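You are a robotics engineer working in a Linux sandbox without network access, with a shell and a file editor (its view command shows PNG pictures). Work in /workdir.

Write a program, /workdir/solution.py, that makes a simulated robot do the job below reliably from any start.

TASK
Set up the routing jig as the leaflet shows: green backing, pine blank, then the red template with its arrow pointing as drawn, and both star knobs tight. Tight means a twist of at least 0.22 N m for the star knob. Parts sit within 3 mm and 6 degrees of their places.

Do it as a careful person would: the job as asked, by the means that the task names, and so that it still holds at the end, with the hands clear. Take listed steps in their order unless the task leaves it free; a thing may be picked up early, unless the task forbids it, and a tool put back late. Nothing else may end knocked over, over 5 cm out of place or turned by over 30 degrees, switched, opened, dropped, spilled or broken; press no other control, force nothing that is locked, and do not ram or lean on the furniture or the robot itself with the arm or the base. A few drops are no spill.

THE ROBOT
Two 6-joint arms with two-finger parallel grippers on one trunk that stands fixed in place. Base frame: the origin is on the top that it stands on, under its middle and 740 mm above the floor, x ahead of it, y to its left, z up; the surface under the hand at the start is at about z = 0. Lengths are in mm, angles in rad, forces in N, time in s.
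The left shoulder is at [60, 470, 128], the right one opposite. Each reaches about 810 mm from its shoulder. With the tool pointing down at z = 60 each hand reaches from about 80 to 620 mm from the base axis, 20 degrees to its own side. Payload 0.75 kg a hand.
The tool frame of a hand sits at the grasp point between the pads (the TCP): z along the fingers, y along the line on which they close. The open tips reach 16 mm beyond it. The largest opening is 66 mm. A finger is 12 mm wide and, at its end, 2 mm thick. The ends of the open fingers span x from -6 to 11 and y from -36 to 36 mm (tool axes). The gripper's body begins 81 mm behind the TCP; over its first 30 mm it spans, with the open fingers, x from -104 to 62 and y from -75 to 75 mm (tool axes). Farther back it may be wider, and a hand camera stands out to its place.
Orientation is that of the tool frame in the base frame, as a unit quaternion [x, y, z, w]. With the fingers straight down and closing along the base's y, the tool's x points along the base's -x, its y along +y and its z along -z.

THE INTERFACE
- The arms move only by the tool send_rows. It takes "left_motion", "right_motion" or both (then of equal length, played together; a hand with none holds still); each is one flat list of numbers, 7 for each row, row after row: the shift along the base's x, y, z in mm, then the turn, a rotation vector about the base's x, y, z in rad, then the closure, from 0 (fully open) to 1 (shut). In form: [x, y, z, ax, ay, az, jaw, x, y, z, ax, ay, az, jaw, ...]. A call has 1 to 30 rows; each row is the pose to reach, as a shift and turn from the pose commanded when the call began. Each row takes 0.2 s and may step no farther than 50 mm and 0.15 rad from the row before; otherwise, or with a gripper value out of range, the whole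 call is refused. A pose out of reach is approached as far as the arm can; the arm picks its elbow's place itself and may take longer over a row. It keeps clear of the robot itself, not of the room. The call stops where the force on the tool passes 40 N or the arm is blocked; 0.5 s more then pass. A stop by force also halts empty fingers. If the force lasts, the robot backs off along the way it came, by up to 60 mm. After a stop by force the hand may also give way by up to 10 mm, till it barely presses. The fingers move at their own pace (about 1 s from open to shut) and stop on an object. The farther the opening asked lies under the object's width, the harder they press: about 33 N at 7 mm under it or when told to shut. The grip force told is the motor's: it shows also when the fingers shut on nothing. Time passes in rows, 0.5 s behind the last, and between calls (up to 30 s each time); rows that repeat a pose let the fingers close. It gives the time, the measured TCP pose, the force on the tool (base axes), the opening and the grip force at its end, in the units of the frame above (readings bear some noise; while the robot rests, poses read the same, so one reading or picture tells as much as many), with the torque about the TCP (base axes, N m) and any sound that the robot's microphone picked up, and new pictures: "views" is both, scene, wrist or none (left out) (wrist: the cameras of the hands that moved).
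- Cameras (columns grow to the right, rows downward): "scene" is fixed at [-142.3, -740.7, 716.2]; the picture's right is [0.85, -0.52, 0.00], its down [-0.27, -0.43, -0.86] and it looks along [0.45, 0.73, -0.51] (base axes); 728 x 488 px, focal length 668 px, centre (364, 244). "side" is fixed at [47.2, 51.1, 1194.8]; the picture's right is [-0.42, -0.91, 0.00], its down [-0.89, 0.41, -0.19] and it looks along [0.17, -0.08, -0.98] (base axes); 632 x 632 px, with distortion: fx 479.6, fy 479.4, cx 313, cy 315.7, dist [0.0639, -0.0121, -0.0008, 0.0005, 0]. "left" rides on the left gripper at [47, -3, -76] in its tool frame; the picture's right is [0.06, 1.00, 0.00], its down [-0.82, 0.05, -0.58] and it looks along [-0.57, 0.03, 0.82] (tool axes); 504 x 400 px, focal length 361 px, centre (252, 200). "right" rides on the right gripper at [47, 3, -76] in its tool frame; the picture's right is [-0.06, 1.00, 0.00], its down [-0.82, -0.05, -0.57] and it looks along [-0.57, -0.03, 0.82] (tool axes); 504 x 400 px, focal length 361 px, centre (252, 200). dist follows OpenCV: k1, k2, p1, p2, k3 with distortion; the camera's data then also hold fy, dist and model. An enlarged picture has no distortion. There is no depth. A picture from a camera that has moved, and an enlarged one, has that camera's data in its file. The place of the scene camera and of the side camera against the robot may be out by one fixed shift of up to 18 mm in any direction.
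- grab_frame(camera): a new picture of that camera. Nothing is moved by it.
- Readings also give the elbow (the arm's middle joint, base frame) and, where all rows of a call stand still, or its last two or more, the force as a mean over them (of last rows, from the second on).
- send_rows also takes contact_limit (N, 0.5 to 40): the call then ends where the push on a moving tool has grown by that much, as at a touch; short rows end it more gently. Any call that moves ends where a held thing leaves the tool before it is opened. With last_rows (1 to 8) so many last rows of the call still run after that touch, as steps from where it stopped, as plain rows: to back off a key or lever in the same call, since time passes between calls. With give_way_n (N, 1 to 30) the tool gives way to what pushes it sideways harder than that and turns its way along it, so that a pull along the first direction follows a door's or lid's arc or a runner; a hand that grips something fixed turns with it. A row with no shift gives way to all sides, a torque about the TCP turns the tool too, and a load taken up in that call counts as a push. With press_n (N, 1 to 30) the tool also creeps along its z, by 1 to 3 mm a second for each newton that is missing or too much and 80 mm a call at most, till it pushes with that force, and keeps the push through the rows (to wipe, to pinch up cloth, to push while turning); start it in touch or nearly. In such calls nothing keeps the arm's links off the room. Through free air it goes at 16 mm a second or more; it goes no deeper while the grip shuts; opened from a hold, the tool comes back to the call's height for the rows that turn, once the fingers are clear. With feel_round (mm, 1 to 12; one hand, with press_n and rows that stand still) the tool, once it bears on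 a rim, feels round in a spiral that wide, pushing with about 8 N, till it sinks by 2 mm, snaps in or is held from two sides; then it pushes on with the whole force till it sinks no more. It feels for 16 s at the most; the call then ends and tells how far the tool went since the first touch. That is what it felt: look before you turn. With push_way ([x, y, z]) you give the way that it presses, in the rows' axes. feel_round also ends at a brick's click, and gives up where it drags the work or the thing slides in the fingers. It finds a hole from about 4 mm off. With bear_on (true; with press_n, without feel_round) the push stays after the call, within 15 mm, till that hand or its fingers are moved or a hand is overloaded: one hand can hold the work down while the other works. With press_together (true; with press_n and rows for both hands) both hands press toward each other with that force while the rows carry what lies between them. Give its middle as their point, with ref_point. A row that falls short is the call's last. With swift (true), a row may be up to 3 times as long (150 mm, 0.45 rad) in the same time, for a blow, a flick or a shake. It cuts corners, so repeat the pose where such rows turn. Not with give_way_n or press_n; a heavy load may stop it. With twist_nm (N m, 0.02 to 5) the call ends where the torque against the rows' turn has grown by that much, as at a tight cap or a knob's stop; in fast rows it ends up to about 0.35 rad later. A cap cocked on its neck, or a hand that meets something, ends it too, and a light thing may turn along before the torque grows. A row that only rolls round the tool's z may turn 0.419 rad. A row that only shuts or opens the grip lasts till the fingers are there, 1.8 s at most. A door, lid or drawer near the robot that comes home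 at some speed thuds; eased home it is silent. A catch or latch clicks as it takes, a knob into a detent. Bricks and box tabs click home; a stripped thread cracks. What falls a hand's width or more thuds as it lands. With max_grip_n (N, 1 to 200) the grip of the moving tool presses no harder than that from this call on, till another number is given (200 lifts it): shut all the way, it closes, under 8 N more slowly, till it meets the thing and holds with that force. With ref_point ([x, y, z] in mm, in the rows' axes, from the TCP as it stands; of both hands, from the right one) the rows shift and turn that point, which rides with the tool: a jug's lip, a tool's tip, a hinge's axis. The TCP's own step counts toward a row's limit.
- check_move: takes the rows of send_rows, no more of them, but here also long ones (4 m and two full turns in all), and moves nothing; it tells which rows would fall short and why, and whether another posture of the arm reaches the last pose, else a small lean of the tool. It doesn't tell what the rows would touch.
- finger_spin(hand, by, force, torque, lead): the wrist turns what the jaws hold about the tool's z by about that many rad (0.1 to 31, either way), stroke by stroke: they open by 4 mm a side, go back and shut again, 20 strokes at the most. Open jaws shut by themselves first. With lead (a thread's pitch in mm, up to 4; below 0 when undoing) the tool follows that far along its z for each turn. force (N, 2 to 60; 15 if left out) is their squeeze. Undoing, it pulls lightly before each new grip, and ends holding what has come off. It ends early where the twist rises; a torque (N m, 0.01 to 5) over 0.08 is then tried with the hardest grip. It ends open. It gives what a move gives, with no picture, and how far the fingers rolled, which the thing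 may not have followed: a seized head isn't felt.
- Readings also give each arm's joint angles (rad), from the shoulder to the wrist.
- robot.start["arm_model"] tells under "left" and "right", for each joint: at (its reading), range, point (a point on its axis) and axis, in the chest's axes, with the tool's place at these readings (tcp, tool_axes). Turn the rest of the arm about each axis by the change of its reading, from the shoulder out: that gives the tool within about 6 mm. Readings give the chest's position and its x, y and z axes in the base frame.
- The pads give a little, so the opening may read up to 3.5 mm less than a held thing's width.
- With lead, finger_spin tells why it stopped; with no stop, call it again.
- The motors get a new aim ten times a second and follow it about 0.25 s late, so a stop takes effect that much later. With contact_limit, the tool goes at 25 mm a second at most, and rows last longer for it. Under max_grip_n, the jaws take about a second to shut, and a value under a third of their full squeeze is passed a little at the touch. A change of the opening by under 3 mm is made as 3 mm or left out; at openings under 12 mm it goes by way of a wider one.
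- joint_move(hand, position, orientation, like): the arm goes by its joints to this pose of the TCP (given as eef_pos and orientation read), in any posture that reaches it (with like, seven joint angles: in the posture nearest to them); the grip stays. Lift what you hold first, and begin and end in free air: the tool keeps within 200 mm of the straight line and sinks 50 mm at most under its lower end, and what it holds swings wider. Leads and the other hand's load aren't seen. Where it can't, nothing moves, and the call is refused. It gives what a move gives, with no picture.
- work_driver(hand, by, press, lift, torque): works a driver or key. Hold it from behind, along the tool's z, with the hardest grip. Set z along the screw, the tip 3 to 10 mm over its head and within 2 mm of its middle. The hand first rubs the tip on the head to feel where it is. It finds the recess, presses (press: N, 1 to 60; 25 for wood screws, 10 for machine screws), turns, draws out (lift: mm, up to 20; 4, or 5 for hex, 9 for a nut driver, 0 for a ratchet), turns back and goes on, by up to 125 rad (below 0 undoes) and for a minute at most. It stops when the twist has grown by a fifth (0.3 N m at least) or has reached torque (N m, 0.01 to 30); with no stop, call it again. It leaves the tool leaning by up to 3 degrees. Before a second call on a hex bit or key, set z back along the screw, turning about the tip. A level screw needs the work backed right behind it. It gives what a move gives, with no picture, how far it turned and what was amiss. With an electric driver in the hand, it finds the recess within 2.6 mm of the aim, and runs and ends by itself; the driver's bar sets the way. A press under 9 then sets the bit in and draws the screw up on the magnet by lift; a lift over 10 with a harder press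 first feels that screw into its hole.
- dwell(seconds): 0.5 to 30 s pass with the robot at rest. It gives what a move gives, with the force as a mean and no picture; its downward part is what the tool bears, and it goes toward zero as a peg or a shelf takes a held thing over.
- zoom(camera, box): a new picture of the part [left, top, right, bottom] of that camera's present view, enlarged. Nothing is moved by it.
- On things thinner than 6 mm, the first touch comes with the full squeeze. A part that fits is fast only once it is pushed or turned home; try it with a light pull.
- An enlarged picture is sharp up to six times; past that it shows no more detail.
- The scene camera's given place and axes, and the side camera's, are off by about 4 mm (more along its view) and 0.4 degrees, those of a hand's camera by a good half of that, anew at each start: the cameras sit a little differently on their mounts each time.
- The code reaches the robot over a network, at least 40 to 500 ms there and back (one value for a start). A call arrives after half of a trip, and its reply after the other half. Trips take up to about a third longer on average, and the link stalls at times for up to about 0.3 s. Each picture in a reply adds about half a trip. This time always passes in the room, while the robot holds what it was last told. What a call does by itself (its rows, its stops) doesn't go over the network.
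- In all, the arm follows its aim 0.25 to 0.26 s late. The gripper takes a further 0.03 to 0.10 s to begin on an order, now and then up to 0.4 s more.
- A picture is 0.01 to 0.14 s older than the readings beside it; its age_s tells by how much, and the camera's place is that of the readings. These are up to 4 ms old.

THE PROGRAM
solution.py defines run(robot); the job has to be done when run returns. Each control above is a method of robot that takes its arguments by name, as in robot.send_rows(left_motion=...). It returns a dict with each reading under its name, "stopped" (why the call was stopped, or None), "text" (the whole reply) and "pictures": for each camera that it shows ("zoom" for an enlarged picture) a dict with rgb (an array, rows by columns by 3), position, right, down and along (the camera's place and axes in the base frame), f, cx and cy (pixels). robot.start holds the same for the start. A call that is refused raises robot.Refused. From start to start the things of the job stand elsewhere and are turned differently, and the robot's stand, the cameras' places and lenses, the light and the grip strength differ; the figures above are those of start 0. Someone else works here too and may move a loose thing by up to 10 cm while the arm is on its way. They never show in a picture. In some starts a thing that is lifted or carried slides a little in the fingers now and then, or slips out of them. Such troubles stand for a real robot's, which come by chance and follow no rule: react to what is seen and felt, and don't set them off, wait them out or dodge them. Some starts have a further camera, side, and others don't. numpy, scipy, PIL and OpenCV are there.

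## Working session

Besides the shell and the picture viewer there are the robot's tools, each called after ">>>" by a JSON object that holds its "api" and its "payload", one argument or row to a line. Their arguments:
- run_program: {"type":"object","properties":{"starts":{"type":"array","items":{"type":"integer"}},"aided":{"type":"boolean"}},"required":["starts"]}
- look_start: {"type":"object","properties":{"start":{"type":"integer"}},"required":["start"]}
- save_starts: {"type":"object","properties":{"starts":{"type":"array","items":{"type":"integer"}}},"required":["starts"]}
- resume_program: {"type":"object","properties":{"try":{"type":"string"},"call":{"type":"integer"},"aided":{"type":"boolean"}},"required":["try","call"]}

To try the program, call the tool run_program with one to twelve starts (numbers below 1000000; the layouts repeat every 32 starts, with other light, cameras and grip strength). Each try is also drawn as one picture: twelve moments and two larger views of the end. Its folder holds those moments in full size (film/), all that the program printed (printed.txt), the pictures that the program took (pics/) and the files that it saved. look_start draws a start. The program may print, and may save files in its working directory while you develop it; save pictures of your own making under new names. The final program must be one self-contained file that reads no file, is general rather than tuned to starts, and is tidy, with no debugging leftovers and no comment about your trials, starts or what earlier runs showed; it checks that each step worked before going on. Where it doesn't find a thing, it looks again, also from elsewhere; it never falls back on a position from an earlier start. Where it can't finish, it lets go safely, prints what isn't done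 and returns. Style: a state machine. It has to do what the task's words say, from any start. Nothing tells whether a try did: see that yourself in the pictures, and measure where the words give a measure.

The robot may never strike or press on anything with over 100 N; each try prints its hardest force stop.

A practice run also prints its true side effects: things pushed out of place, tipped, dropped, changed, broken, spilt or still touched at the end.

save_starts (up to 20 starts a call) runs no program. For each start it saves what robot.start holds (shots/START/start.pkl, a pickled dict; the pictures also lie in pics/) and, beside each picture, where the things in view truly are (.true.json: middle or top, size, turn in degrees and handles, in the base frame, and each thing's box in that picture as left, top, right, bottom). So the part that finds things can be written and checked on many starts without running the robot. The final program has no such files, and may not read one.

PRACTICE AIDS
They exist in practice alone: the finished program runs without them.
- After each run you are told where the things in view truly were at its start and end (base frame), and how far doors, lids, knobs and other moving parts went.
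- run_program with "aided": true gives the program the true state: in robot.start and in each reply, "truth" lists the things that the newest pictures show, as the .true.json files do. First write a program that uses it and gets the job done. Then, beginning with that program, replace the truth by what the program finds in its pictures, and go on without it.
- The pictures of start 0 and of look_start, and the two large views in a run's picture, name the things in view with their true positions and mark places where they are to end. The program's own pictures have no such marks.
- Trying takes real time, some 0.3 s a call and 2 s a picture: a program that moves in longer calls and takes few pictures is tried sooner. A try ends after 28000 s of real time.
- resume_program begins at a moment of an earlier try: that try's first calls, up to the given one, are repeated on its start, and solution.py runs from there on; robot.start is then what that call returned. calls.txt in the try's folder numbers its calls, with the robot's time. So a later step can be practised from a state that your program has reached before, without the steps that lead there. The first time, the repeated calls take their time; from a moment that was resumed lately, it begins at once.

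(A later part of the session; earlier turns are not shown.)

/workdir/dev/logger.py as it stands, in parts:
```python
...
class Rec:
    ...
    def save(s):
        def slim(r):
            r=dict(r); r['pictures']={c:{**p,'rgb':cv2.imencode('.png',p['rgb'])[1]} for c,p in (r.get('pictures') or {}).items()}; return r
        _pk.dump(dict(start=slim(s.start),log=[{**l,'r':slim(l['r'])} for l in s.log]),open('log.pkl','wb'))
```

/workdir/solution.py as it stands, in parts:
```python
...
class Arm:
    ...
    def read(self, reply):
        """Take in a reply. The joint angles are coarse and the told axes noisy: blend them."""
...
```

>>> {"api": "run_program", "payload": {
  "starts": [349,350,351,352,353,354,355,356,357,358],
  "aided": false
}}

```text
start 349: the program ran to its end; ended at 594 s after 345 calls; force stops 0; side effects: none; picture: runs/043_start349/film.png
truly, at the start (base frame, mm): aluminum fence middle [415.0, 8.0, 27.0], turned -100.0 degrees; fiberboard backing middle [346.0, 547.0, 6.0], turned 12.0 degrees; pine blank middle [206.0, 67.0, 10.0], turned 13.0 degrees; arrow template middle [383.0, 457.0, 16.0], turned -2.0 degrees; stop peg middle [294.0, 216.0, 20.0], turned 156.0 degrees; spacer collar middle [225.0, 451.0, 5.0], turned 26.0 degrees; stop peg middle [257.0, 292.0, 20.0], turned 69.0 degrees; spacer collar middle [475.0, 375.0, 5.0], turned 50.0 degrees; star knob middle [198.0, 373.0, 12.0], turned -102.0 degrees; star knob middle [296.0, -42.0, 12.0], turned 3.0 degrees; thumb nut middle [424.0, -401.0, 149.0], turned -90.0 degrees; lantern roof middle [378.0, -355.0, 165.0], turned -90.0 degrees; amber pane middle [378.0, -401.0, 78.0], turned 0.0 degrees; thumb nut middle [332.0, -309.0, 149.0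], turned -90.0 degrees; amber pane middle [332.0, -355.0, 78.0], turned -90.0 degrees; amber pane middle [378.0, -309.0, 78.0], turned -180.0 degrees
truly, at the end (base frame, mm): aluminum fence middle [427.0, 245.0, 25.0], turned 90.0 degrees; fiberboard backing middle [388.0, 245.0, 24.0], turned -90.0 degrees; pine blank middle [387.0, 243.0, 39.0], turned -89.0 degrees; arrow template middle [388.0, 245.0, 53.0], turned -90.0 degrees; stop peg middle [353.0, 200.0, 24.0], turned 154.0 degrees; spacer collar middle [388.0, 165.0, 62.0], turned -6.0 degrees; stop peg middle [353.0, 290.0, 24.0], turned 129.0 degrees; spacer collar middle [388.0, 324.0, 62.0], turned -25.0 degrees; star knob middle [388.0, 166.0, 79.0], turned 20.0 degrees; star knob middle [388.0, 325.0, 79.0], turned 145.0 degrees; thumb nut middle [332.0, -309.0, 149.0], turned -90.0 degrees; lantern roof middle [378.0, -355.0, 165.0], turned -90.0 degrees; thumb nut middle [424.0, -401.0, 149.0], turned -90.0 degrees; amber pane middle [332.0, -355.0, 78.0], turned -90.0 degrees; amber pane middle [378.0, -309.0, 78.0], turned -180.0 degrees; lantern frame middle [378.0, -355.0, 76.0], turned -90.0 degrees
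The jig is set up.

start 350: the program ran to its end; ended at 648 s after 368 calls; force stops 0; side effects: none; picture: runs/043_start350/film.png
truly, at the start (base frame, mm): aluminum fence middle [341.0, -24.0, 27.0], turned 14.0 degrees; fiberboard backing middle [413.0, 502.0, 6.0], turned 53.0 degrees; pine blank middle [389.0, -126.0, 10.0], turned 10.0 degrees; arrow template middle [335.0, 365.0, 16.0], turned 2.0 degrees; stop peg middle [231.0, 182.0, 20.0], turned 117.0 degrees; spacer collar middle [463.0, 120.0, 5.0], turned 162.0 degrees; stop peg middle [451.0, 170.0, 20.0], turned 93.0 degrees; spacer collar middle [268.0, 433.0, 5.0], turned 151.0 degrees; star knob middle [189.0, 346.0, 12.0], turned -138.0 degrees; star knob middle [454.0, 240.0, 12.0], turned -28.0 degrees; peg holder middle [335.0, -2.0, 10.0], turned -76.0 degrees; template rest middle [335.0, 365.0, 6.0], turned 2.0 degrees; cracked pane middle [358.0, -233.0, 67.0], turned 0.0 degrees; pane stand middle [358.0, -230.0, 15.0], turned 0.0 degrees; routing jig leaflet middle [592.0, 195.0, 133.0], turned -90.0 degrees; thumb nut middle [282.0, -359.0, 149.0], turned -90.0 degrees
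truly, at the end (base frame, mm): aluminum fence middle [377.0, 195.0, 25.0], turned -90.0 degrees; fiberboard backing middle [339.0, 196.0, 24.0], turned 90.0 degrees; pine blank middle [336.0, 194.0, 39.0], turned 90.0 degrees; arrow template middle [338.0, 195.0, 53.0], turned -90.0 degrees; stop peg middle [302.0, 240.0, 24.0], turned 85.0 degrees; spacer collar middle [338.0, 115.0, 62.0], turned -75.0 degrees; stop peg middle [302.0, 150.0, 24.0], turned 138.0 degrees; spacer collar middle [338.0, 275.0, 62.0], turned 128.0 degrees; star knob middle [338.0, 116.0, 79.0], turned 14.0 degrees; star knob middle [338.0, 275.0, 79.0], turned -160.0 degrees; thumb nut middle [282.0, -359.0, 149.0], turned -90.0 degrees; lantern roof middle [328.0, -405.0, 165.0], turned -90.0 degrees; thumb nut middle [374.0, -451.0, 149.0], turned -90.0 degrees; lantern frame middle [328.0, -405.0, 76.0], turned -90.0 degrees; cracked pane middle [358.0, -233.0, 67.0], turned 0.0 degrees; template rest middle [335.0, 365.0, 6.0], turned 2.0 degrees
The jig is set up.

start 351: the program ran to its end; ended at 781 s after 385 calls; force stops 0; side effects: none; picture: runs/043_start351/film.png
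truly, at the start (base frame, mm): aluminum fence middle [122.0, 155.0, 18.0], turned -2.0 degrees; fiberboard backing middle [382.0, 537.0, 6.0], turned -10.0 degrees; pine blank middle [378.0, -123.0, 10.0], turned 163.0 degrees; arrow template middle [345.0, 385.0, 16.0], turned -5.0 degrees; stop peg middle [324.0, 58.0, 20.0], turned 29.0 degrees; spacer collar middle [222.0, 72.0, 5.0], turned -71.0 degrees; stop peg middle [107.0, -24.0, 20.0], turned -178.0 degrees; spacer collar middle [169.0, 362.0, 5.0], turned 2.0 degrees; star knob middle [239.0, 245.0, 12.0], turned 28.0 degrees; star knob middle [163.0, 232.0, 12.0], turned -178.0 degrees; peg holder middle [348.0, -10.0, 10.0], turned -90.0 degrees; cracked pane middle [358.0, -233.0, 67.0], turned 0.0 degrees; template rest middle [345.0, 385.0, 6.0], turned -5.0 degrees; pane stand middle [358.0, -230.0, 15.0], turned 0.0 degrees; routing jig leaflet middle [591.0, 185.0, 133.0], turned -88.0 degrees; thumb nut middle [282.0, -359.0, 149.0], turned -90.0 degrees
truly, at the end (base frame, mm): aluminum fence middle [377.0, 195.0, 25.0], turned 90.0 degrees; fiberboard backing middle [339.0, 196.0, 24.0], turned -90.0 degrees; pine blank middle [339.0, 195.0, 39.0], turned 90.0 degrees; arrow template middle [339.0, 195.0, 53.0], turned -90.0 degrees; stop peg middle [303.0, 240.0, 24.0], turned 11.0 degrees; spacer collar middle [338.0, 274.0, 62.0], turned -45.0 degrees; stop peg middle [303.0, 150.0, 24.0], turned 46.0 degrees; spacer collar middle [338.0, 116.0, 62.0], turned 3.0 degrees; star knob middle [338.0, 115.0, 79.0], turned 139.0 degrees; star knob middle [338.0, 275.0, 79.0], turned -27.0 degrees; thumb nut middle [282.0, -359.0, 149.0], turned -90.0 degrees; lantern roof middle [328.0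, -405.0, 165.0], turned -90.0 degrees; thumb nut middle [374.0, -451.0, 149.0], turned -90.0 degrees; amber pane middle [282.0, -405.0, 78.0], turned -90.0 degrees; amber pane middle [328.0, -451.0, 78.0], turned 0.0 degrees; lantern frame middle [328.0, -405.0, 76.0], turned -90.0 degrees
The jig is set up.

start 352: the program ran to its end; ended at 763 s after 382 calls; force stops 0; side effects: none; picture: runs/043_start352/film.png
truly, at the start (base frame, mm): aluminum fence middle [166.0, 99.0, 18.0], turned -113.0 degrees; fiberboard backing middle [541.0, 512.0, 6.0], turned -5.0 degrees; pine blank middle [306.0, -65.0, 10.0], turned -179.0 degrees; arrow template middle [374.0, 423.0, 16.0], turned -6.0 degrees; stop peg middle [472.0, 271.0, 20.0], turned 157.0 degrees; spacer collar middle [279.0, 145.0, 5.0], turned -176.0 degrees; stop peg middle [489.0, 192.0, 20.0], turned 24.0 degrees; spacer collar middle [412.0, 496.0, 5.0], turned 138.0 degrees; star knob middle [230.0, 448.0, 12.0], turned 61.0 degrees; star knob middle [259.0, 321.0, 12.0], turned -114.0 degrees; thumb nut middle [424.0, -401.0, 149.0], turned -90.0 degrees; lantern roof middle [378.0, -355.0, 165.0], turned -90.0 degrees; amber pane middle [378.0, -401.0, 78.0], turned 0.0 degrees; amber pane middle [332.0, -355.0, 78.0], turned -90.0 degrees; lantern frame middle [378.0, -355.0, 76.0], turned -90.0 degrees; scrap tray middle [408.0, -590.0, 13.0], turned -90.0 degrees
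truly, at the end (base frame, mm): aluminum fence middle [427.0, 245.0, 25.0], turned 90.0 degrees; fiberboard backing middle [388.0, 245.0, 24.0], turned -90.0 degrees; pine blank middle [387.0, 245.0, 39.0], turned -90.0 degrees; arrow template middle [388.0, 244.0, 53.0], turned -90.0 degrees; stop peg middle [353.0, 290.0, 24.0], turned -119.0 degrees; spacer collar middle [388.0, 324.0, 62.0], turned -141.0 degrees; stop peg middle [353.0, 200.0, 24.0], turned 123.0 degrees; spacer collar middle [388.0, 166.0, 62.0], turned 93.0 degrees; star knob middle [388.0, 166.0, 79.0], turned 144.0 degrees; star knob middle [388.0, 325.0, 79.0], turned 26.0 degrees; thumb nut middle [332.0, -309.0, 149.0], turned -90.0 degrees; lantern roof middle [378.0, -355.0, 165.0], turned -90.0 degrees; thumb nut middle [424.0, -401.0, 149.0], turned -90.0 degrees; amber pane middle [332.0, -355.0, 78.0], turned -90.0 degrees; amber pane middle [378.0, -401.0, 78.0], turned 0.0 degrees; lantern frame middle [378.0, -355.0, 76.0], turned -90.0 degrees
The jig is set up.

start 353: the program ran to its end; ended at 835 s after 463 calls; force stops 0; side effects: none; picture: runs/043_start353/film.png
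truly, at the start (base frame, mm): aluminum fence middle [350.0, -28.0, 27.0], turned -1.0 degrees; fiberboard backing middle [363.0, 497.0, 6.0], turned -10.0 degrees; pine blank middle [196.0, -168.0, 10.0], turned 8.0 degrees; arrow template middle [362.0, 377.0, 16.0], turned -2.0 degrees; stop peg middle [177.0, 7.0, 20.0], turned 171.0 degrees; spacer collar middle [196.0, 214.0, 5.0], turned 50.0 degrees; stop peg middle [119.0, 8.0, 20.0], turned -50.0 degrees; spacer collar middle [452.0, 268.0, 5.0], turned 39.0 degrees; star knob middle [166.0, 304.0, 12.0], turned 9.0 degrees; star knob middle [109.0, 222.0, 12.0], turned -168.0 degrees; cracked pane middle [358.0, -233.0, 67.0], turned 0.0 degrees; peg holder middle [350.0, -5.0, 10.0], turned -91.0 degrees; pane stand middle [358.0, -230.0, 15.0], turned 0.0 degrees; lantern roof middle [328.0, -405.0, 165.0], turned -90.0 degrees; template rest middle [362.0, 377.0, 6.0], turned -2.0 degrees; lantern frame middle [328.0, -405.0, 76.0], turned -90.0 degrees
truly, at the end (base frame, mm): aluminum fence middle [377.0, 195.0, 25.0], turned 90.0 degrees; fiberboard backing middle [338.0, 196.0, 24.0], turned -90.0 degrees; pine blank middle [337.0, 196.0, 39.0], turned -90.0 degrees; arrow template middle [338.0, 195.0, 53.0], turned -90.0 degrees; stop peg middle [303.0, 240.0, 24.0], turned 153.0 degrees; spacer collar middle [338.0, 274.0, 62.0], turned 83.0 degrees; stop peg middle [303.0, 150.0, 24.0], turned -91.0 degrees; spacer collar middle [338.0, 115.0, 62.0], turned 114.0 degrees; star knob middle [338.0, 275.0, 79.0], turned 149.0 degrees; star knob middle [338.0, 116.0, 79.0], turned -42.0 degrees; thumb nut middle [282.0, -359.0, 149.0], turned -90.0 degrees; lantern roof middle [328.0,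 -405.0, 165.0], turned -90.0 degrees; thumb nut middle [374.0, -451.0, 149.0], turned -90.0 degrees; amber pane middle [282.0, -405.0, 78.0], turned -90.0 degrees; lantern frame middle [328.0, -405.0, 76.0], turned -90.0 degrees; cracked pane middle [358.0, -233.0, 67.0], turned 0.0 degrees
Stopped: stopped in row 3 (left hand): the held thing left the tool; the commanded pose is now the measured one
The jig is set up.

start 354: the program ran to its end; ended at 759 s after 376 calls; force stops 0; side effects: none; picture: runs/043_start354/film.png
truly, at the start (base frame, mm): aluminum fence middle [125.0, 116.0, 18.0], turned 43.0 degrees; fiberboard backing middle [485.0, 483.0, 6.0], turned -176.0 degrees; pine blank middle [304.0, -133.0, 10.0], turned 5.0 degrees; arrow template middle [381.0, 373.0, 16.0], turned -5.0 degrees; stop peg middle [230.0, -19.0, 20.0], turned 171.0 degrees; spacer collar middle [153.0, 380.0, 5.0], turned -130.0 degrees; stop peg middle [408.0, -83.0, 20.0], turned 63.0 degrees; spacer collar middle [190.0, -45.0, 5.0], turned 105.0 degrees; star knob middle [462.0, 200.0, 12.0], turned -8.0 degrees; star knob middle [123.0, -7.0, 12.0], turned 163.0 degrees; cracked pane middle [358.0, -233.0, 67.0], turned 0.0 degrees; peg holder middle [348.0, -10.0, 10.0], turned -90.0 degrees; pane stand middle [358.0, -230.0, 15.0], turned 0.0 degrees; thumb nut middle [282.0, -359.0, 149.0], turned -90.0 degrees; amber pane middle [328.0, -359.0, 78.0], turned -180.0 degrees; lantern roof middle [328.0, -405.0, 165.0], turned -90.0 degrees
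truly, at the end (base frame, mm): aluminum fence middle [377.0, 195.0, 25.0], turned 90.0 degrees; fiberboard backing middle [337.0, 195.0, 24.0], turned 90.0 degrees; pine blank middle [338.0, 195.0, 39.0], turned 91.0 degrees; arrow template middle [338.0, 195.0, 53.0], turned -90.0 degrees; stop peg middle [303.0, 240.0, 24.0], turned 162.0 degrees; spacer collar middle [338.0, 116.0, 62.0], turned -163.0 degrees; stop peg middle [303.0, 150.0, 24.0], turned 71.0 degrees; spacer collar middle [338.0, 274.0, 62.0], turned 113.0 degrees; star knob middle [338.0, 275.0, 79.0], turned -100.0 degrees; star knob middle [338.0, 116.0, 79.0], turned -103.0 degrees; thumb nut middle [282.0, -359.0, 149.0], turned -90.0 degrees; lantern roof middle [328.0, -405.0, 165.0], turned -90.0 degrees; thumb nut middle [374.0, -451.0, 149.0], turned -90.0 degrees; amber pane middle [282.0, -405.0, 78.0], turned -90.0 degrees; amber pane middle [328.0, -359.0, 78.0], turned -180.0 degrees; amber pane middle [328.0, -451.0, 78.0], turned 0.0 degrees
The jig is set up.

start 355: the program ran to its end; ended at 667 s after 370 calls; force stops 0; side effects: none; picture: runs/043_start355/film.png
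truly, at the start (base frame, mm): aluminum fence middle [281.0, 83.0, 27.0], turned 10.0 degrees; fiberboard backing middle [348.0, 605.0, 6.0], turned 120.0 degrees; pine blank middle [157.0, -11.0, 10.0], turned -174.0 degrees; arrow template middle [263.0, 466.0, 16.0], turned 2.0 degrees; stop peg middle [421.0, 478.0, 20.0], turned 146.0 degrees; spacer collar middle [239.0, 545.0, 5.0], turned -130.0 degrees; stop peg middle [370.0, 393.0, 20.0], turned -162.0 degrees; spacer collar middle [22.0, 293.0, 5.0], turned 85.0 degrees; star knob middle [134.0, 289.0, 12.0], turned -67.0 degrees; star knob middle [390.0, 296.0, 12.0], turned 0.0 degrees; thumb nut middle [324.0, -351.0, 149.0], turned -90.0 degrees; lantern leaflet middle [542.0, -455.0, 133.0], turned -90.0 degrees; lantern roof middle [278.0, -305.0, 165.0], turned -90.0 degrees; scrap tray middle [308.0, -540.0, 13.0], turned -90.0 degrees; lantern frame middle [278.0, -305.0, 76.0], turned -90.0 degrees; amber pane middle [232.0, -305.0, 78.0], turned -90.0 degrees
truly, at the end (base frame, mm): aluminum fence middle [327.0, 295.0, 25.0], turned -90.0 degrees; fiberboard backing middle [287.0, 296.0, 24.0], turned 90.0 degrees; pine blank middle [287.0, 296.0, 39.0], turned 90.0 degrees; arrow template middle [288.0, 295.0, 53.0], turned -90.0 degrees; stop peg middle [253.0, 250.0, 24.0], turned -49.0 degrees; spacer collar middle [288.0, 374.0, 62.0], turned 173.0 degrees; stop peg middle [253.0, 340.0, 24.0], turned -131.0 degrees; spacer collar middle [288.0, 216.0, 62.0], turned 56.0 degrees; star knob middle [288.0, 375.0, 79.0], turned 101.0 degrees; star knob middle [288.0, 215.0, 79.0], turned -98.0 degrees; thumb nut middle [324.0, -351.0, 149.0], turned -90.0 degrees; lantern roof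 middle [278.0, -305.0, 165.0], turned -90.0 degrees; thumb nut middle [232.0, -259.0, 149.0], turned -90.0 degrees; amber pane middle [232.0, -305.0, 78.0], turned -90.0 degrees; lantern frame middle [278.0, -305.0, 76.0], turned -90.0 degrees; template rest middle [263.0, 466.0, 6.0], turned 2.0 degrees
The jig is set up.

start 356: the program ran to its end; ended at 1005 s after 542 calls; force stops 0; side effects: none; picture: runs/043_start356/film.png
truly, at the start (base frame, mm): aluminum fence middle [433.0, -1.0, 27.0], turned 2.0 degrees; fiberboard backing middle [444.0, 499.0, 6.0], turned -65.0 degrees; pine blank middle [327.0, -140.0, 10.0], turned -7.0 degrees; arrow template middle [398.0, 378.0, 16.0], turned 0.0 degrees; stop peg middle [225.0, 205.0, 20.0], turned 75.0 degrees; spacer collar middle [226.0, 100.0, 5.0], turned -55.0 degrees; stop peg middle [308.0, 18.0, 20.0], turned -39.0 degrees; spacer collar middle [197.0, 165.0, 5.0], turned 17.0 degrees; star knob middle [257.0, 318.0, 12.0], turned -41.0 degrees; star knob middle [494.0, 119.0, 12.0], turned -15.0 degrees; peg holder middle [433.0, 22.0, 10.0], turned -88.0 degrees; cracked pane middle [408.0, -233.0, 67.0], turned 0.0 degrees; pane stand middle [408.0, -230.0, 15.0], turned 0.0 degrees; thumb nut middle [332.0, -359.0, 149.0], turned -90.0 degrees; template rest middle [398.0, 378.0, 6.0], turned 0.0 degrees; amber pane middle [378.0, -359.0, 78.0], turned -180.0 degrees
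truly, at the end (base frame, mm): aluminum fence middle [427.0, 195.0, 25.0], turned -90.0 degrees; fiberboard backing middle [387.0, 196.0, 24.0], turned -90.0 degrees; pine blank middle [387.0, 196.0, 39.0], turned -90.0 degrees; arrow template middle [388.0, 196.0, 53.0], turned -90.0 degrees; stop peg middle [353.0, 150.0, 24.0], turned 91.0 degrees; spacer collar middle [388.0, 116.0, 62.0], turned -23.0 degrees; stop peg middle [353.0, 240.0, 24.0], turned 34.0 degrees; spacer collar middle [388.0, 275.0, 62.0], turned 44.0 degrees; star knob middle [388.0, 115.0, 79.0], turned -99.0 degrees; star knob middle [388.0, 274.0, 79.0], turned -88.0 degrees; thumb nut middle [332.0, -359.0, 149.0], turned -90.0 degrees; lantern roof middle [378.0, -405.0, 165.0], turned -90.0 degrees; thumb nut middle [424.0, -451.0, 149.0], turned -90.0 degrees; amber pane middle [332.0, -405.0, 78.0], turned -90.0 degrees; amber pane middle [378.0, -359.0, 78.0], turned -180.0 degrees; lantern frame middle [378.0, -405.0, 76.0], turned -90.0 degrees
Stopped: stopped in row 18 (left hand): the held thing left the tool; the commanded pose is now the measured one
The template is not in its place.
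Stopped: stopped in row 6 (left hand): the held thing left the tool; the commanded pose is now the measured one
Stopped: stopped in row 14 (left hand): the held thing left the tool; the commanded pose is now the measured one
Stopped: stopped in row 8 (left hand): the held thing left the tool; the commanded pose is now the measured one
The jig is set up.

start 357: the program ran to its end; ended at 683 s after 424 calls; force stops 0; side effects: none; picture: runs/043_start357/film.png
truly, at the start (base frame, mm): aluminum fence middle [163.0, 199.0, 18.0], turned 122.0 degrees; fiberboard backing middle [268.0, 523.0, 6.0], turned 12.0 degrees; pine blank middle [303.0, -114.0, 10.0], turned -7.0 degrees; arrow template middle [338.0, 374.0, 16.0], turned -10.0 degrees; stop peg middle [448.0, 256.0, 20.0], turned -95.0 degrees; spacer collar middle [87.0, 93.0, 5.0], turned 24.0 degrees; stop peg middle [197.0, -169.0, 20.0], turned -95.0 degrees; spacer collar middle [225.0, 268.0, 5.0], turned -177.0 degrees; star knob middle [179.0, 326.0, 12.0], turned 88.0 degrees; star knob middle [195.0, 68.0, 12.0], turned 41.0 degrees; peg holder middle [348.0, -10.0, 10.0], turned -90.0 degrees; cracked pane middle [358.0, -233.0, 67.0], turned 0.0 degrees; template rest middle [338.0, 374.0, 6.0], turned -10.0 degrees; pane stand middle [358.0, -230.0, 15.0], turned 0.0 degrees; thumb nut middle [282.0, -359.0, 149.0], turned -90.0 degrees; routing jig leaflet middle [587.0, 160.0, 133.0], turned -87.0 degrees
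truly, at the end (base frame, mm): aluminum fence middle [377.0, 195.0, 25.0], turned 90.0 degrees; fiberboard backing middle [338.0, 196.0, 24.0], turned -90.0 degrees; pine blank middle [337.0, 194.0, 39.0], turned -90.0 degrees; arrow template middle [338.0, 196.0, 53.0], turned -90.0 degrees; stop peg middle [303.0, 240.0, 24.0], turned -45.0 degrees; spacer collar middle [338.0, 116.0, 62.0], turned -23.0 degrees; stop peg middle [303.0, 150.0, 24.0], turned -73.0 degrees; spacer collar middle [338.0, 275.0, 62.0], turned -159.0 degrees; star knob middle [338.0, 116.0, 79.0], turned -110.0 degrees; star knob middle [338.0, 275.0, 79.0], turned -163.0 degrees; thumb nut middle [282.0, -359.0, 149.0], turned -90.0 degrees; lantern roof middle [328.0, -405.0, 165.0], turned -90.0 degrees; thumb nut middle [374.0, -451.0, 149.0], turned -90.0 degrees; amber pane middle [328.0, -359.0, 78.0], turned -180.0 degrees; lantern frame middle [328.0, -405.0, 76.0], turned -90.0 degrees; cracked pane middle [358.0, -233.0, 67.0], turned 0.0 degrees
The jig is set up.

start 358: the program ran to its end; ended at 654 s after 361 calls; force stops 0; side effects: none; picture: runs/043_start358/film.png
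truly, at the start (base frame, mm): aluminum fence middle [278.0, 23.0, 27.0], turned 2.0 degrees; fiberboard backing middle [385.0, 548.0, 6.0], turned 133.0 degrees; pine blank middle [213.0, -91.0, 10.0], turned -5.0 degrees; arrow template middle [348.0, 428.0, 16.0], turned 0.0 degrees; stop peg middle [191.0, 191.0, 20.0], turned -17.0 degrees; spacer collar middle [183.0, 176.0, 5.0], turned -109.0 degrees; stop peg middle [409.0, 395.0, 20.0], turned -160.0 degrees; spacer collar middle [109.0, 138.0, 5.0], turned 29.0 degrees; star knob middle [245.0, 359.0, 12.0], turned 66.0 degrees; star knob middle [124.0, 339.0, 12.0], turned -17.0 degrees; thumb nut middle [374.0, -401.0, 149.0], turned -90.0 degrees; lantern roof middle [328.0, -355.0, 165.0], turned -90.0 degrees; thumb nut middle [282.0, -309.0, 149.0], turned -90.0 degrees; amber pane middle [282.0, -355.0, 78.0], turned -90.0 degrees; amber pane middle [328.0, -309.0, 78.0], turned -180.0 degrees; lantern frame middle [328.0, -355.0, 76.0], turned -90.0 degrees
truly, at the end (base frame, mm): aluminum fence middle [377.0, 245.0, 25.0], turned -90.0 degrees; fiberboard backing middle [338.0, 245.0, 24.0], turned 89.0 degrees; pine blank middle [337.0, 247.0, 39.0], turned -90.0 degrees; arrow template middle [338.0, 245.0, 53.0], turned -90.0 degrees; stop peg middle [303.0, 290.0, 24.0], turned -46.0 degrees; spacer collar middle [338.0, 324.0, 62.0], turned -55.0 degrees; stop peg middle [303.0, 200.0, 24.0], turned 91.0 degrees; spacer collar middle [338.0, 166.0, 62.0], turned -23.0 degrees; star knob middle [338.0, 325.0, 79.0], turned 146.0 degrees; star knob middle [338.0, 165.0, 79.0], turned 137.0 degrees; lantern roof middle [328.0, -355.0, 165.0], turned -90.0 degrees; thumb nut middle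 [282.0, -309.0, 149.0], turned -90.0 degrees; thumb nut middle [374.0, -401.0, 149.0], turned -90.0 degrees; amber pane middle [282.0, -355.0, 78.0], turned -90.0 degrees; amber pane middle [328.0, -309.0, 78.0], turned -180.0 degrees; lantern frame middle [328.0, -355.0, 76.0], turned -90.0 degrees
The jig is set up.
```

```bash
cd /workdir; python3 - <<'E'
import glob,collections,re
from PIL import Image,ImageDraw
C=collections.Counter(); T=collections.defaultdict(set)
for d in sorted(glob.glob('runs/04[123]_start*')):
    assert open(d+'/solution.py').read()==open('solution.py').read()
    for l in open(d+'/printed.txt'):
        k='slip' if 'left the' in l else l.strip()
        C[k]+=1; T[k].add(d[-3:])
for k in C: print(C[k],len(T[k]),k,sorted(T[k]) if len(T[k])<20 else '')
ims=[]
for d in sorted(glob.glob('runs/043_start*')):
    im=Image.open(sorted(glob.glob(d+'/film/*.png'))[-1]).convert('RGB'); w,h=im.size
    im=im.crop((int(w*.22),int(h*.02),int(w*.82),int(h*.78))).resize((400,340),Image.LANCZOS); ImageDraw.Draw(im).text((4,4),d[-3:],fill='yellow'); ims.append(im)
M=Image.new('RGB',(400*4,340*3))
for i,im in enumerate(ims): M.paste(im,(400*(i%4),340*(i//4)))
M.save('tmp/ends.png')
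E
```

```text
34 34 The jig is set up. 
18 12 slip ['326', '327', '328', '331', '332', '334', '338', '339', '346', '347', '353', '356']
1 1 Stopped: out of reach ['327']
2 2 Stopped: something blocks the hand ['332', '343']
2 2 Stopped: the fingers did not shut on the blank ['338', '340']
1 1 The template is not in its place. ['356']
```

View /workdir/tmp/ends.png

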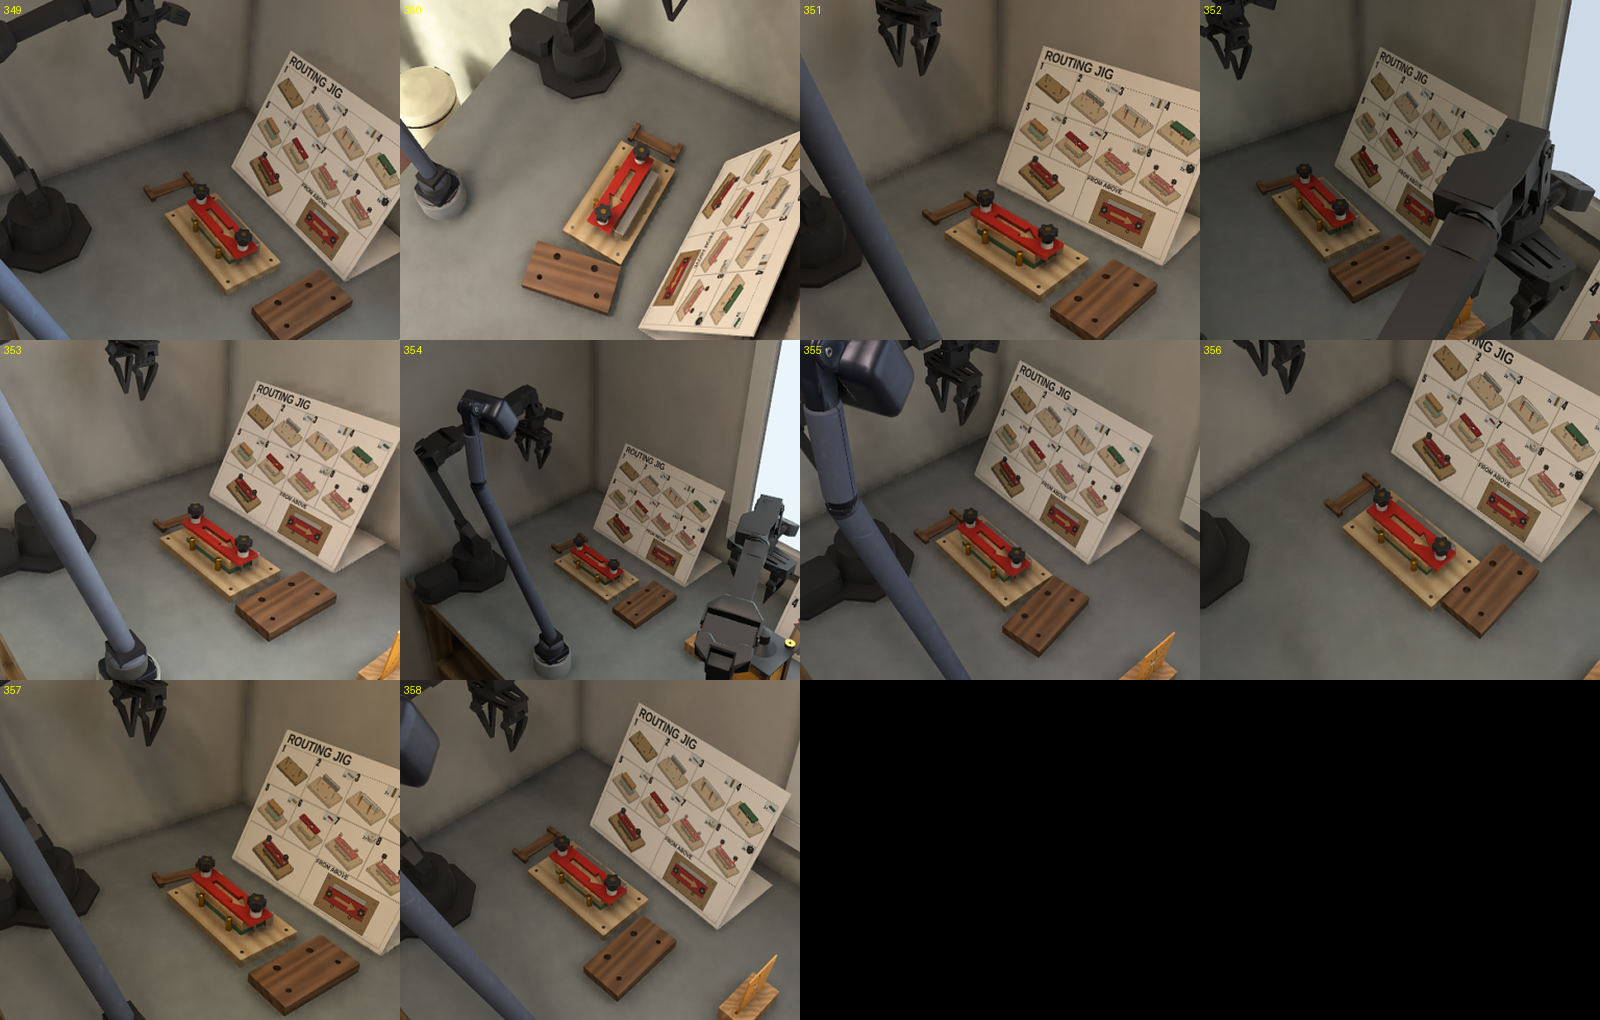

